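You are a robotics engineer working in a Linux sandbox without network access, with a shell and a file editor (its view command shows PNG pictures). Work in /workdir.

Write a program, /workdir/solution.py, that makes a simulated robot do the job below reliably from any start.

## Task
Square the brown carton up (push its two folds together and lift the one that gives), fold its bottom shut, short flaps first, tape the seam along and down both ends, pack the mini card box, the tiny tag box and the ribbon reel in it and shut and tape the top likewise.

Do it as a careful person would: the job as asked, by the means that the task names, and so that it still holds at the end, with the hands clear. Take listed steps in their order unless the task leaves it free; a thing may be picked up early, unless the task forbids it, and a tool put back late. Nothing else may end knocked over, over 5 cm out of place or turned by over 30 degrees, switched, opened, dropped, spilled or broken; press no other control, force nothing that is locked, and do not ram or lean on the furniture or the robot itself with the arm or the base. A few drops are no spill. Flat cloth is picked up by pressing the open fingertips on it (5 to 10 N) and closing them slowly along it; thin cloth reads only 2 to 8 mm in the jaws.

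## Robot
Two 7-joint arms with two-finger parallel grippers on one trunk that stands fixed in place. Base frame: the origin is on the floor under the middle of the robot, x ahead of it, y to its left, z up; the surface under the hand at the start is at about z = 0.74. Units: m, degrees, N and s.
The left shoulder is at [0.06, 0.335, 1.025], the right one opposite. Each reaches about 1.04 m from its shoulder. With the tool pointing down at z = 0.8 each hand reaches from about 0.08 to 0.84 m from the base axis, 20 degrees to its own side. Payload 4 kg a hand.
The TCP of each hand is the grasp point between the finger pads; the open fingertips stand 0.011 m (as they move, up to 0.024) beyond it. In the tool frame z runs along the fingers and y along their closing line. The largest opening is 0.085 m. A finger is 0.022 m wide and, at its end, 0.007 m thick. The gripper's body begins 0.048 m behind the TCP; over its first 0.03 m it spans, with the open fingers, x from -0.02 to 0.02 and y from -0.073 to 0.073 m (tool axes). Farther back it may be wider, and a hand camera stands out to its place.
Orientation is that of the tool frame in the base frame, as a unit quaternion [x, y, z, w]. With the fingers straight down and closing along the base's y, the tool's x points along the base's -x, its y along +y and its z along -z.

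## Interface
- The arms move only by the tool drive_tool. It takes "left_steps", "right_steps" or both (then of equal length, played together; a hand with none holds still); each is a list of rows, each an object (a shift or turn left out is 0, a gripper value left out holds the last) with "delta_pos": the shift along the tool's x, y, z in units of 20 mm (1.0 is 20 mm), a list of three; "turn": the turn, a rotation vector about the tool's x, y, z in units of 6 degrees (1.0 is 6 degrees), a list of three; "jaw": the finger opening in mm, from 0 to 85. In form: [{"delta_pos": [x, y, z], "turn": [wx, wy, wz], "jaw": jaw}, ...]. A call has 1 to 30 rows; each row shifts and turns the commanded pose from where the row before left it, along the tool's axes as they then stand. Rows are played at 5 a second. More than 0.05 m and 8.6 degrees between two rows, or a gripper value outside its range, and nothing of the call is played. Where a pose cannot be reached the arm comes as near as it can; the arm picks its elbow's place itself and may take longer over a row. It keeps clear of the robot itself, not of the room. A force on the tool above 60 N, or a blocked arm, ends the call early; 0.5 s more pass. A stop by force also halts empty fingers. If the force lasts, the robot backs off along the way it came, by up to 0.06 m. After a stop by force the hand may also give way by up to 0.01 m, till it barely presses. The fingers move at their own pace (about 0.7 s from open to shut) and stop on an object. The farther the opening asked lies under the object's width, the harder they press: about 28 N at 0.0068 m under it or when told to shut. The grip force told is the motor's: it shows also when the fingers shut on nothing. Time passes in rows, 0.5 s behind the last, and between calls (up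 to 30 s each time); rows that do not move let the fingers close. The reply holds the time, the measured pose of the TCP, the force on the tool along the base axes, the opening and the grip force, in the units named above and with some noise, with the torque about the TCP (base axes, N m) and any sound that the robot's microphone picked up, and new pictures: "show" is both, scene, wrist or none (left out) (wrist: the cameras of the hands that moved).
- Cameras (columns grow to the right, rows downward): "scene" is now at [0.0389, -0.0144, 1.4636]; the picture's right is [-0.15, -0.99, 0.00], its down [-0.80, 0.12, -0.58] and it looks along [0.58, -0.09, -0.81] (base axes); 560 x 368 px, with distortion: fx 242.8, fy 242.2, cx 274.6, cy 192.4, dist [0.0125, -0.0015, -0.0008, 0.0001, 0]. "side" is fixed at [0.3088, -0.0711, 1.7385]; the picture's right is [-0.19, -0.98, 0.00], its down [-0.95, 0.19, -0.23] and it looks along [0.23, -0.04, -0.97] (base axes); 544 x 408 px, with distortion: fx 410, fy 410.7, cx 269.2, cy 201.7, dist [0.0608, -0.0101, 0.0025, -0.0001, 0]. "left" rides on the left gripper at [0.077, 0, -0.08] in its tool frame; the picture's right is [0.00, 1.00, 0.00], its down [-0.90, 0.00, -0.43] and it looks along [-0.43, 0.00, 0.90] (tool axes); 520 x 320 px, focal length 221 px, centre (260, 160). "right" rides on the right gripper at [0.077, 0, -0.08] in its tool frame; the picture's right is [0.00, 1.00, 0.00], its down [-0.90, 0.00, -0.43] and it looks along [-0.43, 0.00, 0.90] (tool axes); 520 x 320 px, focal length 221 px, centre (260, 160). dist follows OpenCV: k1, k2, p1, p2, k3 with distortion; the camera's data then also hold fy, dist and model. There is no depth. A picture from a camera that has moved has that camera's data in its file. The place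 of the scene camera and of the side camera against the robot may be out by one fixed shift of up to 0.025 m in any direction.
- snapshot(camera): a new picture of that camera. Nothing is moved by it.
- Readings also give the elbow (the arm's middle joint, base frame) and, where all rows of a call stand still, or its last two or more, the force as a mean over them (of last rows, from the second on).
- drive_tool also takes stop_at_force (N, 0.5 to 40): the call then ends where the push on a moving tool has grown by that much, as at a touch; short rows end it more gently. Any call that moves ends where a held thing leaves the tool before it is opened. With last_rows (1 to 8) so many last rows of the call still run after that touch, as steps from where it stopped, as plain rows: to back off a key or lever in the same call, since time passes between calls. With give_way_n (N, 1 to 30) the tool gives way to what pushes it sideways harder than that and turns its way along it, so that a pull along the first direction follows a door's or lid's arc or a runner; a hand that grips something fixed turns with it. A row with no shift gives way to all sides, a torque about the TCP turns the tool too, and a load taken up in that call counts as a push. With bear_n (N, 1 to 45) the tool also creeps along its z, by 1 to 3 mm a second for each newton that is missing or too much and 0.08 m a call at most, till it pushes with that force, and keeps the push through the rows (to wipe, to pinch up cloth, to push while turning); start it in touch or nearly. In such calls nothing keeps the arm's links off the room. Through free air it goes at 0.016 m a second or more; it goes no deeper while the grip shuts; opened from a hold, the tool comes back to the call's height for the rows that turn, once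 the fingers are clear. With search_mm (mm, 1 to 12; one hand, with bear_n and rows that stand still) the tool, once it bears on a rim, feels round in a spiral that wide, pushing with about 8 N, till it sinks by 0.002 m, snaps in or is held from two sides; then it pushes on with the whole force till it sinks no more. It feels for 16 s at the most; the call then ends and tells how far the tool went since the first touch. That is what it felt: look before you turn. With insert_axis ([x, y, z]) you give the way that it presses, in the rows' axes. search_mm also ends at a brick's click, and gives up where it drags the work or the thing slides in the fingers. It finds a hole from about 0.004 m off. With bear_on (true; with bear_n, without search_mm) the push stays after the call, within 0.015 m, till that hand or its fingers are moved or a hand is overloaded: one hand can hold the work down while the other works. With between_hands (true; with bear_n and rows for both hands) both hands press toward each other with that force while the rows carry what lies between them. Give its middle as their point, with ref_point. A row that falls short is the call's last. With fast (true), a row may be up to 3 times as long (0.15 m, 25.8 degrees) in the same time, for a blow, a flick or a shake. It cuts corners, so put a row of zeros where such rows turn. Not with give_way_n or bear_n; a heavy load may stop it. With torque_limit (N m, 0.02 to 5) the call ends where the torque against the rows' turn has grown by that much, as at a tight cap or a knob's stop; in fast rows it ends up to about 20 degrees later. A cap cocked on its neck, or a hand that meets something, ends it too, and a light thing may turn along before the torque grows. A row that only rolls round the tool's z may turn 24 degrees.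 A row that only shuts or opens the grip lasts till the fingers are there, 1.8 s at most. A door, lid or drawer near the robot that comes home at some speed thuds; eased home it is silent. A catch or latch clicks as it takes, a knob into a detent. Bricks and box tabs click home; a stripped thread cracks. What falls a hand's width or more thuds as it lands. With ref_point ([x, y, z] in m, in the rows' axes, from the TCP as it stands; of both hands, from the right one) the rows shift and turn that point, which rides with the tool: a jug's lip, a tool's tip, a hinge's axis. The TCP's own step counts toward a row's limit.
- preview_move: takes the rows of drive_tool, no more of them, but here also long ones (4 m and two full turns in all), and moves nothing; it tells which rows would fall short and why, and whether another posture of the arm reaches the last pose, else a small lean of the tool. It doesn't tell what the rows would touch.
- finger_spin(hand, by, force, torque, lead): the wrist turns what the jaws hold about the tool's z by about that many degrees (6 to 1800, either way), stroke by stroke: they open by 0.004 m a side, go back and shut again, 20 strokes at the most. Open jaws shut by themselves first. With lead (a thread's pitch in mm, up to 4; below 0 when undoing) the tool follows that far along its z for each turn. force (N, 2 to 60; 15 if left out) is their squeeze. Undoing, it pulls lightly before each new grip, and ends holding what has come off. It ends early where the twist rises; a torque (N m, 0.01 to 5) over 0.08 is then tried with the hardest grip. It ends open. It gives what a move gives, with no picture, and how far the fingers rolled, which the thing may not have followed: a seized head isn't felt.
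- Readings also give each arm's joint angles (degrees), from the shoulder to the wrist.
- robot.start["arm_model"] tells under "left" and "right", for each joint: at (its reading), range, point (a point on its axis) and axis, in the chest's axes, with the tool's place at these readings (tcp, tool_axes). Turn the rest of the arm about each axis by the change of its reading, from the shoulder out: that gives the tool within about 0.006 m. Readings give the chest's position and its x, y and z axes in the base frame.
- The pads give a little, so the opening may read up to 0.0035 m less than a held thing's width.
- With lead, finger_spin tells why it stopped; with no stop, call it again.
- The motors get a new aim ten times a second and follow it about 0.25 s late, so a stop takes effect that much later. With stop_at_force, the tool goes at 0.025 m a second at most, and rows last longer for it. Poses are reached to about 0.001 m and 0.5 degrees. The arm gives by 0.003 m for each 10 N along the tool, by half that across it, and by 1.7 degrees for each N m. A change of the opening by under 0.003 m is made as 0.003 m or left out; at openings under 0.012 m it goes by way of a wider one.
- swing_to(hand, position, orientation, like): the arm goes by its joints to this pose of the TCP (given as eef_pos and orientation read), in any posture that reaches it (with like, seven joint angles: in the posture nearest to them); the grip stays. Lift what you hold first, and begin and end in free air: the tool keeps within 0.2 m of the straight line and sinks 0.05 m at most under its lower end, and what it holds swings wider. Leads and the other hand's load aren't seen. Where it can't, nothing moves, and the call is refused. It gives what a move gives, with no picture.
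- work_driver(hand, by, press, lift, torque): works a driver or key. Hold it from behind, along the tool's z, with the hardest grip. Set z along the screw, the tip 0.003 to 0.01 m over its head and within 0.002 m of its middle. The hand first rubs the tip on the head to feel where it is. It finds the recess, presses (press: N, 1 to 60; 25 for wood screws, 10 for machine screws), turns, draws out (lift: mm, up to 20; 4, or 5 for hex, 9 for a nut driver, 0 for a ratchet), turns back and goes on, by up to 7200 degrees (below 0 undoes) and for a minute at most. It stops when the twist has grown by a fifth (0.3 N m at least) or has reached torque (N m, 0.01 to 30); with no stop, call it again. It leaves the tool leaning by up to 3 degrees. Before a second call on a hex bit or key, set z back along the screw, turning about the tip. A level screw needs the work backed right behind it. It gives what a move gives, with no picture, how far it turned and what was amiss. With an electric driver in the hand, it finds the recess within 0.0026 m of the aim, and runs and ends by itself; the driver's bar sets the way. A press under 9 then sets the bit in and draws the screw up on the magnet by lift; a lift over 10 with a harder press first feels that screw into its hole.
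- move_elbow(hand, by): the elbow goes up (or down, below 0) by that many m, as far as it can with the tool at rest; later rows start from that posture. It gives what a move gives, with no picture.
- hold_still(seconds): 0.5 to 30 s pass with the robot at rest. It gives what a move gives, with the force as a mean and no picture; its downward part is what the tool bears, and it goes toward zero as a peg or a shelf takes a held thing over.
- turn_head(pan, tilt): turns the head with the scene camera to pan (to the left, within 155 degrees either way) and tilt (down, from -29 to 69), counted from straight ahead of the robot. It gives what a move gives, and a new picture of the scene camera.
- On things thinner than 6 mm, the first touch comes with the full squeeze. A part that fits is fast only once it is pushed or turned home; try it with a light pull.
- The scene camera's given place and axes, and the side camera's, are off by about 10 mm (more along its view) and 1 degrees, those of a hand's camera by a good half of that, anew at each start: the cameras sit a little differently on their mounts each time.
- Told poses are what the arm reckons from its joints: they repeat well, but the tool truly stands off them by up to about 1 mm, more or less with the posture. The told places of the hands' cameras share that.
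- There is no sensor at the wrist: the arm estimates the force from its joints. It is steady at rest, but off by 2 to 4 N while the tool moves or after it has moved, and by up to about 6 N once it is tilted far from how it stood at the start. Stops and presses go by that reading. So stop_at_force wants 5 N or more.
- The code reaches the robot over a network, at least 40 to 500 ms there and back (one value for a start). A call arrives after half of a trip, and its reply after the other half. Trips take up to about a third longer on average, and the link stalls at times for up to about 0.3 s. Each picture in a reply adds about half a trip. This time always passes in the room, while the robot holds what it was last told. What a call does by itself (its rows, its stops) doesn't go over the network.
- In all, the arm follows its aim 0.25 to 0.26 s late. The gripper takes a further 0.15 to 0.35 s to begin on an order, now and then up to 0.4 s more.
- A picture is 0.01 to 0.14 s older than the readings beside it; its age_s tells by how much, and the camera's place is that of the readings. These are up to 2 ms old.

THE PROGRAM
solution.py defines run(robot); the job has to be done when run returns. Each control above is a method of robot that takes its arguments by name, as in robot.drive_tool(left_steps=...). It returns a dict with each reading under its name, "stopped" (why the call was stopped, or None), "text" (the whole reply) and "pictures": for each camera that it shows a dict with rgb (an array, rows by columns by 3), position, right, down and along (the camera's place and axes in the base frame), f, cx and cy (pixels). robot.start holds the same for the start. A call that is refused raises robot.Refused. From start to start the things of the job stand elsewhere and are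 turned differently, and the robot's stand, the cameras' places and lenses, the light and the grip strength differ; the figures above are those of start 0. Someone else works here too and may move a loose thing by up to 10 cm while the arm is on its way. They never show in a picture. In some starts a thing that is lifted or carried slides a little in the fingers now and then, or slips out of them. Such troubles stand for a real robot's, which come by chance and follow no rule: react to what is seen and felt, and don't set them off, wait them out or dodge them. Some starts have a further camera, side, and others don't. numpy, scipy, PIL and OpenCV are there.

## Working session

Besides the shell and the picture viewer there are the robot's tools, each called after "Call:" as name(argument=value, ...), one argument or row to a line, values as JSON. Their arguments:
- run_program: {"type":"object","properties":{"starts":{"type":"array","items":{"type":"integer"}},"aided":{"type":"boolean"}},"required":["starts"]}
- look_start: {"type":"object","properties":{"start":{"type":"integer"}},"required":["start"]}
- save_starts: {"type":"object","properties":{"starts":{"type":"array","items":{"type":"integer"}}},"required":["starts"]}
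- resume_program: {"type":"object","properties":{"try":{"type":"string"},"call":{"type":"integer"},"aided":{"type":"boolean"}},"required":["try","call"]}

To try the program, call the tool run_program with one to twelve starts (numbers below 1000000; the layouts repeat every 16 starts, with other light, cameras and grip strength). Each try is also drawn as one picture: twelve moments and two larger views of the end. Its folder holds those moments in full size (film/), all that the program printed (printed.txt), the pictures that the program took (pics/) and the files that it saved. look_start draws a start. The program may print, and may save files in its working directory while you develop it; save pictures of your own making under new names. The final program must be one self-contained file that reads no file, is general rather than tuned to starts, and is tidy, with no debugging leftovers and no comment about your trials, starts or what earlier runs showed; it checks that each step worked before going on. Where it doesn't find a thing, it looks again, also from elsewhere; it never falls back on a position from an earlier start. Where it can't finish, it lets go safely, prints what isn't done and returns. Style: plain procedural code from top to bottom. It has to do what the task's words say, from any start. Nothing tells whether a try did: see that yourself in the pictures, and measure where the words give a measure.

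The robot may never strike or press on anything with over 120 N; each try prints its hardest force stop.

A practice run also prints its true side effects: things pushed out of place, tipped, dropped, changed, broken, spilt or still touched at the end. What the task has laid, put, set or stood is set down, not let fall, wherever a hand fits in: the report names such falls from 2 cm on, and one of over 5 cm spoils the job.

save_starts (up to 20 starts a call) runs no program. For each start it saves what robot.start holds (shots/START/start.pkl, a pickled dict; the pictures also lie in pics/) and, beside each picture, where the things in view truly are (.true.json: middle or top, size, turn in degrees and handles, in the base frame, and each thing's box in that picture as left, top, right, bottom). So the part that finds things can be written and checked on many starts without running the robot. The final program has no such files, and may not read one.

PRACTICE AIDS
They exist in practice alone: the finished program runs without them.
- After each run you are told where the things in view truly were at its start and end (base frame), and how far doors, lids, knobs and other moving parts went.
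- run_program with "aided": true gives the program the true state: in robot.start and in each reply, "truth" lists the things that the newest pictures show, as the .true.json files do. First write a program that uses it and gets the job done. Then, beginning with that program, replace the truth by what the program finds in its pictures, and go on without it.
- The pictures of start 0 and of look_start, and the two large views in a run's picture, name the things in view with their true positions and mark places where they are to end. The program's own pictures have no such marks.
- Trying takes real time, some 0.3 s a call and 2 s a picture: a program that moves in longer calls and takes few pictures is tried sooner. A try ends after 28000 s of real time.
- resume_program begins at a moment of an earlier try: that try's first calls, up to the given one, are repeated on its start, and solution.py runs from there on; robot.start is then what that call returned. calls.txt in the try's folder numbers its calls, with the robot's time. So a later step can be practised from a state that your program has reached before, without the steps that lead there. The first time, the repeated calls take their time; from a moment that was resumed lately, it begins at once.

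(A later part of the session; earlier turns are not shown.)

```bash
cd /workdir; sed -n 985,1013p solution.py; sed -n 1538,1856p solution.py
```

```text
def contents(box, views):
    """The things that any of the views shows in the open carton."""
    return [name for name in ITEMS if any(spot(name, [view], under(box), fallen)["match"] > enough
                                          for fallen, enough in ((False, 0.35), (True, 0.5)) for view in views)]


def gun_in_hand():
    """How the gun sits in the right hand (the TCP and the tool's axes, in the gun's axes), or None."""
    tcp, tool = measured("right")
    views = [prepared("right", snapshot("right"), masked=False)]

    def gun_to_tool(hold):
        return Rotation.from_rotvec(hold["turn"], degrees=True).as_matrix().T @ yawed(180) @ DOWN

    def shape_of(hold):
        axes = tool @ gun_to_tool(hold).T
        return placed(own_shape(GUN), tcp - axes @ hold["grip"], axes)

    starts = [{"grip": GUN_GRIP + (slid, 0, -0.003), "turn": vec(0, GUN_SLANT + sunk, 0)}
              for slid in (-0.024, -0.016, -0.008, 0, 0.008) for sunk in (-12, 0, 12)]
    leeway = {"grip": (0.006, 0.0007, 0.004), "turn": (1, 6, 1.5)}
    hold = best_of(shape_of, [fit(shape_of, start, leeway, views, (14, 10, 7, 5, 3)) for start in starts], views)
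    hold = fit(shape_of, hold, leeway, views, (3, 2, 2))
    if support(shape_of(hold), views) > 0.25:
        return {"grip": hold["grip"], "tool": gun_to_tool(hold), "slant": hold["turn"][1]}


# ---------------------------------------------------------------- finding the carton


# ---------------------------------------------------------------- holding things

def grip(hand, name, grasp, width, squeeze, leeway=2.2):
    """Lowers the open fingers round a thing and closes them to so much under its width (all in mm)."""
    if move(hand, grasp, step=0.008, feel=10) and aimed(hand)[0][2] > grasp[0][2] + 0.003:
        raise Trouble(f"the fingers met something over the {name}")
    set_jaws(hand, width - squeeze)
    wait(0.5)
    if abs(gap(hand) - width + 0.5) > leeway:
        set_jaws(hand, grasp[2])
        raise Trouble(f"the fingers didn't close on the {name}")
    state["loads"][hand] = name, min(gap(hand), width)
    state["handled"].add(name)


def let_go(hand, opening):
    state["loads"].pop(hand, None)
    set_jaws(hand, opening)
    wait(0.5)


def drag(hand, thing, place, box):
    """Draws a thing over the table to a place, under the fingertips pressed on top of it (of the gun, on its roll)."""
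    corners = corners_of(thing_shape(thing)[:2])
    top = at_height(corners.mean(axis=0), corners[:, 2].max())

    def way(azimuth, lean):
        start = touching(top, UP, hand_axes(heading(azimuth), heading(azimuth), lean), 20)
        end = shifted(start, place - thing["centre"])
        return [shifted(start, -0.07 * start[1][:, 2]), start, end, shifted(end, 0.07 * UP)]

    ways = [(lean, way(azimuth, lean)) for azimuth in range(0, 360, 30) for lean in (-40, -22, 0, 22)]
    best = first_in_reach(hand, [(cramping(way, box) + 0.0001 * abs(lean), way) for lean, way in ways])
    if not best:
        raise Trouble(f"the {thing['name']} lies out of reach")
    _, start, end, away = best[1]
    reach(hand, best[1])
    move(hand, start, shifted(start, -0.015 * UP), step=0.006, feel=7)
    pressed = (aimed(hand)[0][2] - start[0][2] - 0.003) * UP
    move(hand, shifted(start, pressed), shifted(end, pressed), step=0.008)
    move(hand, away, step=0.015)
    thing["centre"] = place


# ---------------------------------------------------------------- taping

def gun_axes(travel, tilt):
    """The gun upright on the line of travel: nose down at tilt 0, and ahead of the handle above 0."""
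    along = heading(travel)
    nose, roll_side = along * sin(tilt) - UP * cos(tilt), -along * cos(tilt) - UP * sin(tilt)
    return np.column_stack([nose, roll_side, np.cross(nose, roll_side)])


def gun_grasp(gun):
    position, axes = thing_pose(gun)
    return position + axes @ GUN_GRIP, axes @ yawed(180) @ DOWN


def gun_rest(gun, slant=33):
    """Where the gun hangs between table and carton, low over its own place, with the fingers slanting down to it."""
    place = np.clip(gun["centre"][:2], (0.42, -0.48), (0.51, -0.44))
    return at_height(place, TABLE + 0.32 - 0.0009 * slant), gun_axes(185, 0) @ pitched(-slant) @ yawed(180) @ DOWN


def gun_passage(box):
    """Where the gun passes between its rest and the carton's top."""
    return vec(0.43, -0.44, rim_height(box) + 0.225), gun_rest(state["gun home"])[1]


def gun_rising(gun):
    """The way along which the gun turns in the fingers, by its weight, while its nose stays on the table."""
    grasp = gun_grasp(gun)
    return [shifted(grasp, 0.203 * (sin(slant) * UP + (1 - cos(slant)) * grasp[1][:, 0])) for slant in (11, 22, GUN_SLANT)]


def gun_leaving(gun):
    """The way on from there to the rest; it leaves room under the nose for a gun that slides in the fingers."""
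    return [shifted(gun_rising(gun)[-1], 0.16 * UP), shifted(gun_rest(gun, 80), vec(0, 0.08, 0.08)), gun_rest(gun)]


def gun_way(gun):
    grasp = (*gun_grasp(gun), 50)
    return [shifted(grasp, 0.07 * UP), grasp, *gun_rising(gun), *gun_leaving(gun)]


def handy(gun, box):
    """Whether the gun lies so that it can be taken for taping."""
    way = gun_way(gun)
    return (lies_flat(gun) and abs(wrapped(gun["yaw"])) < 50 and cramping(way[:5], box) == 0
            and off_carton(box, footprint(gun)) > 0.01 and best_posture("right", way)[0] > 2)


def slid(gun, goal, share):
    """The gun on its way over the table to a goal; at first it hardly turns."""
    return {**gun, "centre": goal["centre"] + (gun["centre"] - goal["centre"]) * (1 - share) ** 2,
            "yaw": gun["yaw"] + (goal["yaw"] - gun["yaw"]) * share ** 2}


def sliding_goal(gun, box, turn):
    """The best place near its own to which the gun can be slid while it turns by an angle: its cost, and the gun there."""
    home = state.get("gun home", gun)

    def cost(goal):
        total = 0.15 * np.linalg.norm(goal["centre"] - home["centre"]) + lack(goal["centre"][0], 0.48) / 3
        for share in np.linspace(0.125, 1, 8):
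            discs = footprint(slid(gun, goal, share))
            total += lack(off_carton(box, discs), 0.08 if share == 1 else 0.015)
            total += sum(lack(table_room(vec(x, y, 0)), radius - 0.03) for x, y, radius in discs) / 3
        return total + 0.0006 * lack(0, abs(wrapped(goal["yaw"] - np.clip(wrapped(home["yaw"]), -25, 25)))) + 0.0001 * abs(turn)

    places = [home["centre"]] + [vec(x, y, 0) for x in np.arange(0.44, 0.65, 0.05) for y in np.arange(-0.56, -0.35, 0.05)]
    return min(((cost(goal), goal) for goal in ({**gun, "centre": place, "yaw": gun["yaw"] + turn} for place in places)),
               key=lambda option: option[0])


def turn_gun(gun, box):
    """Slides a fallen gun by its handle to a roomy place; tells whether there was room and reach for that.

    If it is on edge, it is then tipped so that it comes to lie hub up; if it lies hub down, it is stood on edge.
    """
    (position, axes), roll = thing_pose(gun), gun["rest"][0]
    on_edge = abs(sin(roll)) > 0.7
    last_rest = vec(45 * np.sign(sin(roll)), gun["rest"][1] / 2) if on_edge else vec(0, 0) if cos(roll) > 0 else vec(-90, 48.5)
    tipping, width = wrapped(last_rest - gun["rest"]), 1000 * (HANDLE_THICKNESS if on_edge else HANDLE_WIDTH)

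    def off_table(point, tool, *opening):
        return at_height(point, max(point[2], TABLE + 0.031 + 0.03 * abs(tool[2, 1]))), tool, *opening

    def grasp(x, sign, lean):
        line = sign * axes[:, 2 if on_edge else 1]
        side = unit(np.cross(UP, line))
        fingers = np.cross(side, line) * cos(lean) + side * np.sign(side @ axes[:, 0]) * sin(lean)
        return off_table(position + axes @ (x, GUN_GRIP[1], 0), np.column_stack([np.cross(line, fingers), line, fingers]), width + 20)

    def way(goal, start):
        stations = [thing_pose(slid(gun, goal, share)) for share in np.linspace(0, 1, 13)]
        stations += [thing_pose({**goal, "rest": gun["rest"] + tipping * share}) for share in np.linspace(0.2, 1, 5)]
        carried = [off_table(there + turned @ axes.T @ (start[0] - position) + 0.003 * UP, turned @ axes.T @ start[1])
                   for there, turned in stations]
        return [shifted(start, -0.07 * start[1][:, 2]), start, *carried, shifted(carried[-1], -0.08 * carried[-1][1][:, 2])]

    places = (-0.11,) if on_edge and gun["rest"][1] > 35 else (-0.075, -0.11, -0.13)
    grasps = [grasp(*hold) for hold in itertools.product(places, (1, -1), (5, 28))]
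    grasps = [start for start in grasps if cramping([start, shifted(start, -0.07 * start[1][:, 2])], box) < 0.003]
    straight = wrapped(np.clip(wrapped(state.get("gun home", gun)["yaw"]), -25, 25) - gun["yaw"])
    goals = [sliding_goal(gun, box, turn) for turn in straight + np.arange(-360, 361, 30) if abs(turn) < 230 and grasps]
    ways = [(cost, way(goal, start), goal) for cost, goal in goals for start in grasps]
    best = first_in_reach("right", [(cost + 3 * cramping(way, box), way, goal) for cost, way, goal in ways])
    if best:
        _, (_, start, *carried, away), state["things"][GUN] = best
        reach("right", best[1])
        grip("right", GUN, start, width, width, leeway=12)
        try:
            move("right", *carried, step=0.012, turn=5)
        finally:
            let_go("right", start[2])
        move("right", away, step=0.01)
    return bool(best)


def handy_gun(box):
    """Finds the gun, and sets it right where it can't be taken as it lies."""
    for _ in range(6):
        gun = find_thing(GUN)
        if handy(gun, box):
            return gun
        if not turn_gun(gun, box):
            drag("right", gun, sliding_goal(gun, box, 0)[1]["centre"], box)
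    raise Trouble("the tape gun doesn't come to lie as it should")


def take_gun(gun):
    """Takes the gun by its handle and lets it sink to a slant in the fingers, where they hold it best against twist."""
    way = gun_way(gun)
    reach("right", way)
    look_again(gun, "right")
    grip("right", GUN, way[1], 1000 * HANDLE_WIDTH, 3)
    state.setdefault("gun home", gun)
    move("right", *gun_rising(gun), step=0.008)
    set_jaws("right", 0)
    wait(0.5)
    move("right", *gun_leaving(gun), step=0.03, turn=6)


def put_gun_back():
    """Lays the gun down where it was taken from; the place is kept in mind till the gun is seen to lie there."""
    home = state["gun home"]
    rising, grasp = gun_rising(home), gun_grasp(home)
    move("right", *gun_leaving(home)[::-1], shifted(rising[-1], 0.04 * UP), step=0.03, turn=6)
    move("right", *rising[::-1], shifted(grasp, 0.002 * UP), step=0.008)
    let_go("right", 50)
    move("right", shifted(grasp, 0.12 * UP))
    state["things"][GUN] = home
    check_home(find_thing(GUN))


def lift_gun_off(box):
    """Where the gun is at work on the carton: takes it straight up and over to its own side, which tears the tape off."""
    position, axes = aimed("right")
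    roller = axes @ DOWN @ yawed(180) @ pitched(GUN_SLANT) @ (GUN_ROLLER - GUN_GRIP)
    if position[1] > -0.38:
        move("right", (at_height(position, rim_height(box) + 0.055 - roller[2]), axes), step=0.01, loosely=True)
        move("right", gun_passage(box), step=0.025, turn=6, loosely=True)


def check_home(gun):
    if lies_flat(gun) and same_place(gun, state["gun home"], 0.03, 15):
        del state["gun home"]


def return_gun(box):
    gun = handy_gun(box)
    check_home(gun)
    if "gun home" in state:
        take_gun(gun)
        put_gun_back()
    return box


def lay_tape(box, held):
    """Rolls the tape up the far end, along the seam and down the near end, and cuts it there.

    x runs along the seam from its middle toward the robot, z up from the rim; both tell the roller's axle.
    """
    def gun_pose(x, z, tilt):
        rim, along, _ = box_frame(box)
        axes = gun_axes(box["yaw"], tilt)
        return rim + x * along + (z + 0.0025) * UP + axes @ (held["grip"] - GUN_ROLLER), axes @ held["tool"]

    def press(end, z, tilt, depth, force, stiffness):
        """Presses the roller from free air on the near (1) or far (-1) end, and returns the x that gives the force."""
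        rim, along, _ = box_frame(box)
        settle("right")
        unloaded = wrench("right")
        for attempt in range(3):
            move("right", gun_pose(end * (off_wall - depth), z, tilt), step=0.004)
            felt = push_at("right", rim + end * off_wall * along + z * UP, end * along, unloaded)
            if abs(felt - force) < 0.15 * force or attempt == 2:
                return end * (off_wall - depth)
            depth += np.clip(0.7 * (force - felt) / stiffness, -0.003, 0.004)

    def hold(z):
        rim, along, _ = box_frame(box)
        back = heading(box["yaw"] - 35)
        return touching(rim + 0.07 * along + (CARD + z) * UP, UP, hand_axes(-back, back, 24), 56)

    def pin(z, aside):
        rim, along, across = box_frame(box)
        return touching(rim - 0.062 * along - aside * across + (CARD + z) * UP, UP, hand_axes(-along, -across, 45))

    def check_held():
        if measured("left")[0][2] < aimed("left")[0][2] + 0.004:
            raise Trouble("the left hand doesn't hold the carton down")

    wall = LENGTH / 2 + CARD
    off_wall, top = wall + ROLLER_RADIUS, ROLLER_RADIUS - 0.005
    across, rest = box_frame(box)[2], gun_rest(state["gun home"])
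    beside = shifted(hold(0.06), -0.15 * across)
    approach(box, {"left": [hold(0.09), hold(0), beside, pin(0.05, 0.1), pin(0, 0)]})
    move("left", hold(0.05), hold(-0.011), step=0.008)
    box = glance({**box, "flaps": (90, 90, 90, 90)}, "left")

    move("right", gun_passage(box), gun_pose(-0.11, 0.06, -18), gun_pose(-0.124, 0.03, -12), step=0.025)
    for force in (5.8, 6.8, 7.8):
        held = gun_in_hand() or held
        move("right", gun_pose(-0.122, -FAR_TAB, 2), step=0.025)
        check_held()
        far = press(-1, -FAR_TAB, 2, 0.003 * force + 0.0006, force, 300)
        move("right", gun_pose(far, -0.012, -5), step=0.004, turn=3)
        if heard("rip"):
            break
        move("right", gun_pose(-0.124, -0.012, -5), gun_pose(-0.124, 0.03, -12), step=0.012)
    else:
        raise Trouble("the tape doesn't stick on the far end")
    move("right", gun_pose(far, -0.005, -6), gun_pose(far, 0.015, -9), gun_pose(0.008 - wall, top, -10), step=0.004, turn=3)
    move("right", gun_pose(0, top, 0), step=0.008)

    move("left", hold(0.03), beside, pin(0.05, 0.1), pin(0.015, 0.053), step=0.03, turn=6)
    move("left", pin(-0.012, 0.053), step=0.006)
    check_held()
    move("right", gun_pose(0, top, 0), gun_pose(wall - 0.002, top, 0), step=0.008)
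    move("left", pin(0.01, 0.053), pin(0.01, 0), pin(-0.014, 0), step=0.008)
    check_held()

    move("right", gun_pose(wall + 0.004, 0.012, 0), gun_pose(wall + 0.012, 0.014, -20), gun_pose(wall + 0.016, 0.012, -57),
         step=0.008, turn=5)
    held = gun_in_hand() or held
    move("right", gun_pose(off_wall + 0.007, -0.004, -57), step=0.006)
    near = press(1, -0.004, -57, 0.011, 6.5, 580)
    move("right", gun_pose(near, -NEAR_TAB, -57), step=0.004)
    for z, tilt in itertools.product((-NEAR_TAB, 0.012 - NEAR_TAB), (-48, -40, -33)):
        blade = gun_axes(box["yaw"], tilt) @ (GUN_ROLLER - GUN_BLADE) @ heading(box["yaw"])
        move("right", gun_pose(near + 0.002 + max(0, blade - ROLLER_RADIUS), z, tilt), step=0.006, turn=3)
        if heard("snap"):
            break
    else:
        print("The blade wasn't heard to cut the tape.")
    move("right", gun_pose(0.145, z, max(tilt, -40)), step=0.006)
    move("right", shifted(gun_pose(0.145, -0.04, -33), 0.12 * across), rest, step=0.025, turn=6)
    move("left", pin(0.03, 0), pin(0.10, 0.10))
    return box


def tape_seam(box):
    gun = handy_gun(box)
    box = kept_in_place(box)
    take_gun(gun)
    held = gun_in_hand()
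    if not held or abs(held["slant"] - GUN_SLANT) > 14 or abs(held["grip"][0] - GUN_GRIP[0] + 0.007) > 0.018:
        raise Trouble("the gun has shifted in the fingers")
    box = state["box"] = lay_tape(box, held)
    put_gun_back()
    return box


# ---------------------------------------------------------------- packing

def grasp_height(name):
```

```bash
cd /workdir; sed -n 1856,2103p solution.py; cat devtest2.py; cat devtest.py; cat mk.sh mkt.sh
```

```text
def grasp_height(name):
    return max(ITEMS[name][2] - 0.002, 0.027)


def grasp_for(item, box):
    """The best grasp of a thing across its width, or None where the arm can't take it as it lies."""
    name = item["name"]

    def grasp(azimuth):
        axes = hand_axes(heading(azimuth), -heading(azimuth), GRASP_LEAN)
        return at_height(item["centre"], TABLE + grasp_height(name)) - 0.004 * heading(azimuth), axes, 1000 * ITEMS[name][1] + 24

    def worth(azimuth):
        pose = grasp(azimuth)
        for_fingers = clearance(pose[0], azimuth, 0.012, pose[2] / 2000 + 0.008, loose_things(but=name))
        comfort = best_posture("left", [shifted(pose, 0.06 * UP), pose])[0]
        cramped = cramping([shifted(pose, 0.2 * UP), pose], box)
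        return min(comfort, 24) - 100 * (comfort < 2 or cramped > 0.004) - 2000 * (lack(for_fingers, 0.005) + cramped)

    turns = range(0, 360, 45) if name == REEL else (0, 180)
    best, azimuth = max((worth(item["yaw"] + turn), item["yaw"] + turn) for turn in turns)
    return grasp(azimuth) if best > -50 else None


def awkwardness(item, place, box):
    """How badly a place near its own suits a thing: for the way there, and for the left hand to get at it."""
    span = np.linalg.norm((place - shoulder("left"))[:2])
    crowding = [lack(off_carton(box, [(*spot[:2], 0)]), 0.12) + lack(clearance(spot, 0, 0, 0, loose_things(item["name"])), 0.06)
                for spot in np.linspace(place, item["centre"], 3, endpoint=False)]
    return np.mean(crowding) + 3 * lack(table_room(place), 0.06) + lack(span, 0.42) + lack(0.6, span)


def move_aside(item, box, options):
    """Of some options (way, place), takes the one that leaves a thing best placed and brings the hand to its start.

    Returns that way, or None where none has room.
    """
    roomy = [(awkwardness(item, place, box), way, place) for way, place in options
             if cramping(way, box) == 0 and off_carton(box, [(*place[:2], 0.04)]) > 0 and table_room(place) > 0.03]
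    best = first_in_reach("left", roomy)
    if best:
        _, way, item["centre"] = best
        reach("left", way)
        return way


def push_reel(item, box):
    """Pushes the reel along with the sides of the fingertips; tells whether there was room."""
    _, width, height = ITEMS[REEL]
    top, outward = at_height(item["centre"], TABLE + height - 0.014), at_height(item["centre"] - shoulder("left"), 0)

    def option(direction):
        fingers = hand_axes(direction * np.sign(direction @ outward), -unit(outward), 28)
        stations = ((-0.012, 0.06), (-0.012, 0), (0.08, 0), (0.07, 0.01), (0.06, 0.07))
        return ([touching(top + (moved - width / 2 - 0.011) * direction + lift * UP, UP, fingers, 22) for moved, lift in stations],
                item["centre"] + 0.08 * direction)

    way = move_aside(item, box, [option(heading(angle)) for angle in range(0, 360, 30)])
    if way:
        move("left", way[1], step=0.008, feel=10)
        move("left", *way[2:], step=0.008)
    return bool(way)


def lay_flat(item, box):
    """Takes a thing on edge by its faces and leans it till it sinks over, lid up; tells whether there was room."""
    (middle, axes), thickness = thing_pose(item), ITEMS[item["name"]][2]
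    face, height, opening = unit(at_height(axes[:, 2], 0)), 2 * (middle[2] - TABLE), 1000 * thickness + 20

    def option(camera_side, turn):
        grasp = at_height(middle, TABLE + height - 0.004), hand_axes(camera_side, -camera_side, GRASP_LEAN), opening
        back = yawed(turn) @ -face
        foot = at_height(middle, TABLE) + thickness / 2 * back
        turned = [(grasp[0] + 0.003 * UP, yawed(turn * share) @ grasp[1]) for share in (0, 0.5, 1)]
        leaned = [(foot + 0.003 * UP + tilt @ (grasp[0] - foot), tilt @ turned[-1][1])
                  for tilt in (about(np.cross(UP, back), lean) for lean in (15, 30, 45))]
        away = shifted(leaned[-1], -0.07 * leaned[-1][1][:, 2])
        return [shifted(grasp, 0.07 * UP), grasp, *turned, *leaned, away], at_height(foot + height / 2 * back, 0)

    way = move_aside(item, box, [option(side * np.cross(UP, face), turn) for side in (1, -1) for turn in range(-180, 181, 45)])
    if way:
        grip("left", item["name"], way[1], 1000 * thickness, 5)
        try:
            move("left", *way[2:-1], step=0.008, turn=5)
        finally:
            let_go("left", opening)
        move("left", way[-1], step=0.008)
    return bool(way)


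def pick_up(name, box):
    for _ in range(5):
        item = find_thing(name)
        grasp = state["taken"] = lies_flat(item) and grasp_for(item, box)
        if grasp:
            break
        state["handled"].add(name)
        helped = (name == REEL and push_reel(item, box)) if lies_flat(item) else lay_flat(item, box)
        if not helped:
            places = [item["centre"] + 0.09 * heading(angle) for angle in range(0, 360, 20)]
            drag("left", item, min(places, key=lambda place: awkwardness(item, place, box)), box)
    else:
        raise Trouble(f"the {name} can't be taken where it lies")
    reach("left", [shifted(grasp, 0.05 * UP), grasp])
    look_again(item, "left")
    grip("left", name, grasp, 1000 * ITEMS[name][1], 5)
    move("left", shifted(grasp[:2], 0.05 * UP), step=0.015)


def set_back():
    """Sets the thing in the left hand down where it was taken from."""
    grasp = state["taken"]
    reach("left", [shifted(grasp[:2], 0.06 * UP), grasp[:2]])
    move("left", grasp[:2], step=0.008, feel=8)
    let_go("left", grasp[2])
    move("left", shifted(grasp, 0.06 * UP))


def make_room(box):
    """Opens the fingers between the two boxes, which slides them to the ends of the carton."""
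    rim, _, across = box_frame(box)

    def pose(z, opening):
        return at_height(rim + 0.005 * across, TABLE + 0.046 + z), hand_axes(across, -across, GRASP_LEAN), opening

    approach(box, {"left": [pose(0.19, 15), pose(0, 15)]})
    move("left", pose(0.05, 15), step=0.02)
    if not move("left", pose(0, 15), step=0.008, feel=8):
        move("left", *[pose(0, opening) for opening in (30, 45, 55, 63)])
        set_jaws("left", 40)
    move("left", pose(0.19, 40), step=0.025)


def pack(box, name, end):
    """Picks a thing up and sets it down in the carton: at its near end (1), its far end (-1) or the middle (0)."""
    box, width = kept_in_place(box, 2), ITEMS[name][1]

    def inside(z, x=1.0):
        rim, along, across = box_frame(box)
        tilt = 25 * abs(end)
        axes = about(across, -end * 25) @ hand_axes(across, -across, GRASP_LEAN)
        floor = TABLE + 2 * CARD + grasp_height(name) * cos(tilt) + width / 2 * sin(tilt)
        return at_height(rim + end * x * (0.0705 - width / 2) * along + 0.005 * across, floor + z), axes

    if end == 0:
        make_room(box)
    pick_up(name, box)
    beside = shifted(inside(0.185, 0), -0.15 * box_frame(box)[2])
    reach("left", [beside, inside(0.185, 0), inside(0.185, 0.7), inside(0)], height=beside[0][2])
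    move("left", inside(0.185, 0), inside(0.185, 0.7), step=0.03)
    box = glance(box, "left")
    move("left", inside(0.14, 0.7))
    move("left", inside(0.06, 0.7), inside(0.03), inside(0.002), step=0.008, feel=8)
    low = aimed("left")
    if low[0][2] > inside(0.036)[0][2]:
        move("left", inside(0.2, 0.7), step=0.02)
        raise Trouble(f"the {name} met something on its way into the carton")
    let_go("left", 1000 * width + (14 if end else 8))
    move("left", shifted(low, -0.035 * low[1][:, 2]), step=0.008)
    move("left", inside(0.08, 0.6), inside(0.2, 0.6), step=0.02)
    return box


# ---------------------------------------------------------------- the job

def withdraw():
    """Takes both hands up and off the work, and puts back what they hold."""
    if "right" in state["loads"]:
        lift_gun_off(state["box"])
    for hand in ("right", "left"):
        position, axes = state["aim"][hand] = measured(hand)
        back = position - 0.03 * axes[:, 2] * (hand not in state["loads"])
        if position[2] < SWING_HEIGHT - 0.05:
            move(hand, (back, axes), (at_height(back, min(back[2] + 0.2, SWING_HEIGHT)), axes), step=0.015, loosely=True)
    if "right" in state["loads"]:
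        put_gun_back()
    if "left" in state["loads"]:
        set_back()


def persist(step, done, *details):
    """Does a step till a look at the carton shows that it is done; after any trouble the hands first withdraw."""
    troubled = False
    for _ in range(ATTEMPTS):
        try:
            if troubled:
                withdraw()
                find_box(state["box"])
                troubled = False
            if done(state["box"]) or done(find_box(step(state["box"], *details))):
                return
            raise Trouble("the look after it shows it undone")
        except (Trouble, state["robot"].Refused) as trouble:
            print(f"{step.__name__}: {trouble}")
            troubled = True
    raise Trouble(f"{step.__name__} failed {ATTEMPTS} times")


def square_carton():
    for pan, tilt in ((-12, 54), (-12, 54), (-22, 58), (-4, 50)):
        try:
            survey(pan, tilt)
            break
        except (Trouble, state["robot"].Refused) as trouble:
            print(f"survey: {trouble}")
            withdraw()
    else:
        raise Trouble("the things on the table can't be made out")
    persist(square, lambda box: box["angle"] > 80)
    persist(stand_up, lambda box: box["stand"] == "inverted")


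def shut_and_tape():
    persist(put_in_place, in_place)
    persist(fold_flaps, lambda box: min(box["flaps"][2:]) >= 45)
    persist(tape_seam, lambda box: box["taped"])
    persist(return_gun, lambda box: "gun home" not in state)


def pack_things():
    persist(turn_over, lambda box: box["stand"] == "upright")
    persist(spread_long_flaps, lambda box: max(box["flaps"][2:]) < -12)
    for name, end in zip(ITEMS, (-1, 1, 0)):
        persist(pack, lambda box: name in state["handled"] and name in box["contents"], name, end)
        del state["things"][name]


def run(robot):
    state.clear()
    state.update(robot=robot, readings=dict(robot.start), sounds="", loads={}, things={}, handled=set())
    load_arms(robot.start)
    state["aim"] = {hand: measured(hand) for hand in HANDS}
    to_do = {"square the carton up": square_carton, "shut and tape its bottom": shut_and_tape,
             "pack the three things": pack_things, "shut and tape its top": shut_and_tape}
    try:
        for name, job in list(to_do.items()):
            job()
            del to_do[name]
    except Exception as trouble:
        print(f"Given up: {trouble}. Not done: {', '.join(to_do)}.")
    for _ in range(ATTEMPTS):
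        try:
            withdraw()
            for hand in HANDS:
                park(hand)
            return
        except (Trouble, robot.Refused) as trouble:
            print(f"Clearing the hands: {trouble}")

# ================= dev: boxes on their side, right after the survey
def _quick():
    for pan, tilt in ((-12, 54),): survey(pan, tilt)
    box = state['box']
    for name in list(ITEMS)[1:]:
        try:
            put_on_edge(name); pick_up(name, box); print('>> picked', name, things_line()); set_back()
        except Trouble as t: print('quick', name, t); withdraw()
        snapshot('scene'); print('>> after', things_line())
    raise Trouble('quick test over')
square_carton = _quick


# ================= dev: forced troubles with the tape attached, nudges
LAYOUTS = [[0.538, -0.52], [0.539, -0.456], [0.462, -0.389], [0.511, -0.479], [0.448, -0.507], [0.552, -0.499], [0.612, -0.534], [0.411, -0.478], [0.497, -0.329], [0.559, -0.508], [0.402, -0.506], [0.571, -0.515], [0.557, -0.462], [0.534, -0.513], [0.51, -0.546], [0.485, -0.491]]
FIRST = []
def layout():
    if not FIRST: FIRST.append(vec(*TRUTH['red tape gun']['centre']))
    return int(np.argmin(np.linalg.norm(np.array(LAYOUTS) - FIRST[0][:2], axis=1)))
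#          bottom, item test, top
TESTS = {2: (1, 'push', 0), 13: (2, 'edge', 0), 14: (3, 'side', 0), 15: (4, 'push', 0), 4: (0, 'edge', 1), 8: (0, 'push', 2),
         9: (0, 'edge', 3), 11: (0, 'side', 4), 12: (0, 'push', 2), 7: (0, 'edge', 0)}
MARKS = {1: 'gun_pose(far, -0.005, -6)', 2: 'hold(0.03), beside', 3: 'gun_pose(off_wall + 0.007', 4: 'ROLLER_RADIUS), z, tilt)'}
_move = move; DONE = set()
def move(hand, *way, **kw):
    f = sys._getframe(1)
    if f.f_code.co_name == 'lay_tape':
        stand = f.f_locals['box']['stand']; k = TESTS.get(layout(), (0, 0, 0))[0 if stand == 'inverted' else 2]
        if k and stand not in DONE and f.f_lineno == LINES[k]:
            DONE.add(stand); save_state(); raise Trouble('forced trouble %d' % k)
    return _move(hand, *way, **kw)
_grasp_for = grasp_for
def grasp_for(item, box):
    if item['name'] == REEL and TESTS.get(layout(), (0, 0))[1] == 'push' and 'push' not in DONE: DONE.add('push'); return None
    return _grasp_for(item, box)
_drag = drag
def drag(hand, thing, place, box):
    save_state(); print('>> #%d drag' % state['calls'], thing['name'], thing['centre'][:2].round(3), np.round(thing['rest']), '->', place[:2].round(3)); _drag(hand, thing, place, box)
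_aside = move_aside
def move_aside(item, box, options):
    save_state(); c = item['centre']; t0 = time.process_time(); r = _aside(item, box, options); print('>> #%d aside' % state['calls'], item['name'], np.round(item['rest']), bool(r), c[:2].round(3), '->', item['centre'][:2].round(3), 'cpu %.1f' % (time.process_time() - t0)); return r
def put_on_edge(name):
    item = find_thing(name); size = ITEMS[name]; box = state['box']
    def way(az):
        h = heading(az); R0 = hand_axes(h, -h, 58); R1 = hand_axes(h, h, 32); c = at_height(item['centre'], TABLE + size[2] / 2); up = 0.021 - size[2] / 2
        p0 = c + up * UP; p1 = at_height(c, TABLE + size[1] / 2 + .003) + R1 @ R0.T @ (up * UP); o = min(85, 1000 * size[0] + 24)
        return [(p0 + .06 * UP, R0, o), (p0, R0, o), (p0 + .04 * UP, R0), (p1 + .03 * UP, R1), (p1, R1), (p1 + .08 * UP, R1, o)]
    ways = [way(item['yaw'] + t) for t in (range(0, 360, 30) if name == REEL else (90, 270))]
    best = first_in_reach('left', [(cramping(w, box) + lack(clearance(w[1][0] - .06 * w[1][1][:, 2], 0, .05, .05, loose_things(name)), 0) / 3, w) for w in ways])
    print('>> put on edge', name, best and round(best[0], 3))
    if not best or best[0] > .012: return
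    w = best[1]; reach('left', w); grip('left', name, w[1], 1000 * size[0], 5); _move('left', *w[2:5], step=.008, turn=5); let_go('left', w[0][2]); _move('left', w[5], step=.01)
    snapshot('scene'); snapshot('left'); flush('drop'); print('>> on edge', things_line())
_pack = pack
def pack(box, name, end):
    test = TESTS.get(layout(), (0, 0))[1]
    if (test, name) in (('edge', REEL), ('side', 'tiny tag box')) and 'edge' not in DONE:
        DONE.add('edge'); put_on_edge(name)
    return _pack(box, name, end)
_survey = survey
def survey(*a): print('>> layout', layout()); _survey(*a)
#!/bin/bash
# usage: mk.sh file...  -> concatenates into solution.py
cat "$@" > /workdir/solution.py
#!/bin/bash
cd /workdir; ./mk.sh p1_move.py p2a.py p2b.py p3_job.py devlog.py devtest.py
python3 - <<'E'
s=open('solution.py').read(); L=s.split('\n')
M={1: 'gun_pose(far, -0.005, -6)', 2: 'hold(0.03), beside', 3: 'gun_pose(off_wall + 0.007', 4: 'ROLLER_RADIUS), z, tilt)'}
D={k:[i+1 for i,l in enumerate(L) if m in l][0] for k,m in M.items()}; print(D)
open('solution.py','w').write(s+'LINES = %r\n'%D)
E
```

```bash
cd /workdir; ls runs | tail -30; d=$(ls -d runs/*059*495* 2>/dev/null | head -1); echo $d; ls $d | head; cat $d/printed.txt; sed -n 235,275p solution.py
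```

```text
056_start418
056_start420
056_start423
056_start424
056_start425
056_start427
056_start428
056_start429
056_start430
056_start431
057_start418
057_start423
057_start427
057_start430
058_start418
058_start420
058_start427
058_start430
059_start480
059_start482
059_start484
059_start485
059_start487
059_start488
059_start489
059_start490
059_start492
059_start493
059_start494
059_start495
runs/059_start495
calls.txt
film
film.png
pics
printed.txt
solution.py
pack: the mini card box has slipped out of the fingers
tape_seam: the gun has shifted in the fingers
tape_seam: stopped in row 28 (right hand): the force on the tool passed its limit at 60 N (the readings are from after the stop); the commanded pose is now the measured one
tape_seam: the gun has shifted in the fingers
# ---------------------------------------------------------------- moving

def note(reply):
    state["readings"].update(reply)
    state["sounds"] += "".join(line for line in reply["text"].splitlines() if line.startswith("heard"))
    return reply


def reading(hand, name):
    return np.array(state["readings"][f"{hand}_{name}"], float)


def measured(hand):
    return reading(hand, "eef_pos"), Rotation.from_quat(reading(hand, "orientation")).as_matrix()


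def aimed(hand):
    return state["aim"][hand]


def gap(hand):
    return 1000 * float(reading(hand, "finger_gap"))


def check_loads():
    for hand, (name, width) in list(state["loads"].items()):
        if gap(hand) < width - 2:
            del state["loads"][hand]
            raise Trouble(f"the {name} has slipped out of the fingers")


def wait(seconds):
    while seconds > 0:
        note(state["robot"].hold_still(seconds=max(0.5, min(30, seconds))))
        seconds -= 30
    check_loads()


def heard(sound):
    return sound in state["sounds"]
```

```bash
cd /workdir; cat devlog.py
```

```text
# ================= dev: logging
import sys, pickle, time, traceback
np.set_printoptions(precision=4, suppress=True, linewidth=200)
_log = open('log.txt', 'w'); TRUTH = {}; DUMP = []
_print = print
def print(*a):
    if not str(a[0]).startswith(('>>', ' #')): _print(*a); a = ('>> !!! #%d' % state.get('calls', 0), *a)
    _log.write(' '.join(str(x) for x in a) + '\n'); _log.flush()
def _where():
    f = sys._getframe(2); names = []
    while f:
        if f.f_code.co_name in globals() and f.f_code.co_name not in ('go', 'move', 'move_both', 'run', '_run', 'shut_and_tape', 'note', 'persist', 'approach', 'square_carton', 'pack_things', 'fold_flaps', 'tape_seam', 'square'): names.append('%s:%d' % (f.f_code.co_name, f.f_lineno))
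        f = f.f_back
    return '.'.join(n.split(':')[0] for n in names[:0:-1]) + '.' + (names[0] if names else '')
_note = note
def note(reply):
    for t in reply.get('truth') or []: TRUTH[t['name']] = t
    state['calls'] = state.get('calls', 0) + 1
    return _note(reply)
_go = go
def go(ways, **kw):
    try: return _go(ways, **kw)
    finally:
        r = state['readings']
        for h, w in ways.items():
            p, R = measured(h)
            print(' #%d t%.0f' % (state['calls'], r['time']), _where(), h[0], p.round(3), 'e', ((p - w[-1][0]) * 1000).round().astype(int), '%.1f' % angle_between(R, w[-1][1]), 'F', reading(h, 'force').round().astype(int), 'T', reading(h, 'ft_torque').round(1), 'g%.1f' % gap(h), 'q', reading(h, 'joint angles').round().astype(int))
        if r['stopped']: print('>> STOPPED', r['stopped'])
        for l in r['text'].split('\n'):
            if 'short' in l or 'sound' in l or 'heard' in l: print(' # TEXT', l[:300])
_swing = swing
def swing(hand, pose, posture):
    _swing(hand, pose, posture); print(' #%d swing' % state['calls'], _where(), hand, posture.round(), reading(hand, 'joint angles').round())
def dump(tag, pics, **extra):
    with open('dump.pkl', 'ab') as f:
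        pickle.dump({'tag': tag, 'call': state['calls'], 'pics': {c: {**{k: v for k, v in p.items() if k != 'rgb'}, 'png': cv2.imencode('.png', np.asarray(p['rgb']))[1].tobytes()} for c, p in pics.items()},
        'truth': dict(TRUTH), 'hands': {h: (*measured(h), gap(h)) for h in HANDS}, 'joints': {h: reading(h, 'joint angles') for h in HANDS}, 'where': _where(), **extra}, f)
PICS = {}
def snapshot(camera):
    r = state['robot'].snapshot(camera=camera); state['calls'] += 1
    for t in r.get('truth') or []: TRUTH[t['name']] = t; SEEN.append(t)
    PICS[camera] = r['pictures'][camera]; return PICS[camera]
SEEN = []
def flush(tag, **extra):
    dump(tag, dict(PICS), **extra); PICS.clear()
def save_state(): pickle.dump({k: v for k, v in state.items() if k not in ('robot', 'readings')}, open('state_%d.pkl' % state['calls'], 'wb'))
def true_box(box):
    c = dict(TRUTH['brown carton']); i = TRUTH['brown carton inside']
    if box.get('stand', 'lying') == 'lying' and abs(i['top'][2] - .811) < .002:
        c.update(yaw=i['yaw'], centre=vec(*i['top']) + .04 * heading(i['yaw'] + 90) - .069 * UP)
    X = heading(c['yaw']); Y = np.cross(UP, X)
    d = vec(*TRUTH['brown carton inside']['top']) - c['centre']
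    roll = wrapped(np.degrees(np.arctan2(d @ UP, d @ Y) - np.arctan2(0.069, -0.04)))
    for t in SEEN[-60:]:
        if t['name'][13:] in ('left wall', 'right wall'): state['th'] = t['now']
        if t['name'][13:] == 'back wall': state['th'] = 180 - t['now']
    th = state.get('th', 2)
    centre = c['centre'] + yawed(c['yaw']) @ about((1, 0, 0), roll) @ vec(0.0675 * cos(th), 0, 0.00175 + 0.0675 * sin(th))
    stand = 'lying' if abs(roll) < 45 else 'inverted' if -135 < roll < 0 else 'upright' if 0 < roll < 135 else 'back'
    yaw = c['yaw'] if stand == 'lying' else box['yaw'] + wrapped(c['yaw'] - box['yaw'], 180)
    return {**box, 'stand': stand, 'centre': at_height(centre, 0), 'yaw': yaw, 'angle': 180 - th if stand == 'upright' else th, 'z': centre[2], 'roll': roll}
def true_flaps():
    return ' '.join('%s=%.0f' % (''.join(w[0] for w in n.split()[2:4]), t['now']) for n, t in sorted(TRUTH.items()) if 'flap' in n and abs(t['now']) > 1.5)
def true_thing(n):
    t = TRUTH[n]; return {'centre': at_height(t['centre'], 0), 'yaw': t['yaw']}
def true_held():
    from scipy.optimize import least_squares
    g = TRUTH['red tape gun']; p, R = measured('right')
    c = vec(*g['centre']); hd = vec(*g['handles'][0]); R0 = R @ (yawed(180) @ DOWN).T
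    def res(x):
        G = R0 @ Rotation.from_rotvec(x).as_matrix()
        return np.r_[(G @ vec(-0.0928, -0.017, 0) - (hd - c)) / 0.0005, (np.degrees(np.arccos(G[2, 2])) - g['tilt']) / 0.4, x[0] / 0.03, x[2] / 0.03,
            wrapped(np.degrees(np.arctan2(G[1, 0], G[0, 0])) - g['yaw']) / 0.4 * np.hypot(G[0, 0], G[1, 0])]
    s = least_squares(res, np.zeros(3)); G = R0 @ Rotation.from_rotvec(s.x).as_matrix()
    return {'droop': np.degrees(s.x[1]), 'tcp': G.T @ (p - c) - GUN_ROLLER, 'tool': G.T @ R, 'rot': np.degrees(s.x), 'roller': c + G @ GUN_ROLLER}
def things_line():
    return ' | '.join('%s %s y%.0f t%.0f' % (n.split()[1], TRUTH[n]['centre'], TRUTH[n]['yaw'], TRUTH[n].get('tilt', 0)) for n in (*ITEMS, 'red tape gun') if n in TRUTH)
def mm(v): return (np.asarray(v)[:2] * 1000).round().astype(int)
def safe(f):
    try: return f()
    except Exception as e: return '?' if TRUTH else ''
SUP = []
_support = support
def support(*a): SUP.append(_support(*a)); return SUP[-1]
_views_round = views_round
def views_round(c):
    global snapshot
    real = snapshot
    def shoot(cam): p = real(cam); flush('calib'); return p
    snapshot = shoot
    try: return _views_round(c)
    finally: snapshot = real
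_calibrate = calibrate
def calibrate(rough, scenes, views, of):
    flat = _calibrate(rough, scenes, views, of); flush('survey')
    print('>> calib m%.2f' % rough['match'], flat['centre'][:2].round(3), 'y%.1f' % flat['yaw'], 'sup', np.array([_support(carton_shape(flat), [v]) for v in scenes + views]).round(2), 'pads', np.array([_support(pads_shape(0), of[h]) for h in HANDS]).round(2),
          safe(lambda: ('e', mm(flat['centre'] - true_box(flat)['centre']))))
    return flat
_find_box = find_box
def find_box(expected):
    n = len(SUP)
    try: b = _find_box(expected)
    except Trouble: flush('box', expect=expected, stay=False); print('>> box lost', np.round(SUP[n:], 2)); raise
    t = safe(lambda: true_box(b)); flush('box', expect=expected, found=b, true=t, stay=False)
    try: print('>> #%d t%.0f box' % (state['calls'], state['readings']['time']), b['stand'][:3], b['centre'][:2].round(3), 'y%.0f a%.0f' % (b['yaw'], b['angle']), np.round(b.get('flaps', ())).astype(int), 'TAPED' * bool(b['taped']), ''.join(n[0] for n in b['contents']), 's%.2f' % SUP[-1], '(s0 %.2f)' % SUP[n] if SUP[n] < .23 else '',
          'd', mm(b['centre'] - expected['centre']), '%.0f' % (b['yaw'] - expected['yaw']), safe(lambda: '| e %s %.0f %.0f %s %s' % (mm(b['centre'] - t['centre']), b['yaw'] - t['yaw'], b['angle'] - t['angle'], t['stand'] if t['stand'] != b['stand'] else '', true_flaps())))
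    except Exception as e: print('>> logfail', repr(e))
    return b
_glance = glance; _evidence = evidence
def glance(box, *hands):
    global evidence
    E = []
    def evidence(*a): E.append(_evidence(*a)); return E[-1]
    b = None
    try: b = _glance(box, *hands); return b
    finally:
        evidence = _evidence; flush('glance', expect=box, found=b)
        try: print('>> glance', _where().split('.')[0], 'here %.0f/%d there %.0f/%d' % (*E[1], *E[0]), 'MOVED' if b is None else 'd %s %.1f' % (mm(b['centre'] - box['centre']), b['yaw'] - box['yaw']), safe(lambda: 'e %s' % mm(b['centre'] - true_box(b)['centre'])))
        except Exception as e: print('>> logfail', repr(e))
_locate_thing = locate_thing
def locate_thing(name, views):
    t = _locate_thing(name, views); tn = 'red tape gun' if name == GUN else name
    if PICS: flush('gun' if name == GUN else 'item', name=name, found=t)
    try: print('>> #%d' % state['calls'], name, 's%.2f' % SUP[-1], t and 'm%.2f %s y%.0f r%s' % (t['match'], t['centre'][:2].round(3), t['yaw'], np.round(t['rest'])), safe(lambda: 'e %s %.0f' % (mm(t['centre'] - true_thing(tn)['centre']), wrapped(t['yaw'] - TRUTH[tn]['yaw'], 180) * (name != REEL))))
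    except Exception as e: print('>> logfail', repr(e))
    return t
_look_again = look_again
def look_again(thing, hand):
    try: _look_again(thing, hand)
    finally: flush('again', thing=thing); print('>> again s%.2f' % SUP[-1])
_gun_in_hand = gun_in_hand
def gun_in_hand():
    h = _gun_in_hand(); t = safe(true_held); flush('held', found=h, true=t); p, R = measured('right')
    try: print('>> #%d held s%.2f' % (state['calls'], SUP[-1]), h and '%s %.0f' % ((h['grip'] * 1000).round(), h['slant']), safe(lambda: 'e %s' % (1000 * (p - R @ h['tool'].T @ (h['grip'] - GUN_ROLLER) - t['roller'])).round()))
    except Exception as e: print('>> logfail', repr(e))
    return h
_push_at = push_at
def push_at(*a): f = _push_at(*a); print('>> press %.1f' % f); return f
_persist = persist
def persist(step, done, *details):
    print('>> == #%d t%.0f' % (state['calls'], state['readings']['time']), step.__name__, *details); save_state(); _persist(step, done, *details)
_run = run
def run(robot):
    for t in robot.start.get('truth') or []: TRUTH[t['name']] = t
    t0 = time.time()
    try: _run(robot)
    except Exception: print('ERROR', traceback.format_exc())
    print('>> END real %.0f s' % (time.time() - t0), safe(things_line), safe(true_flaps))
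```

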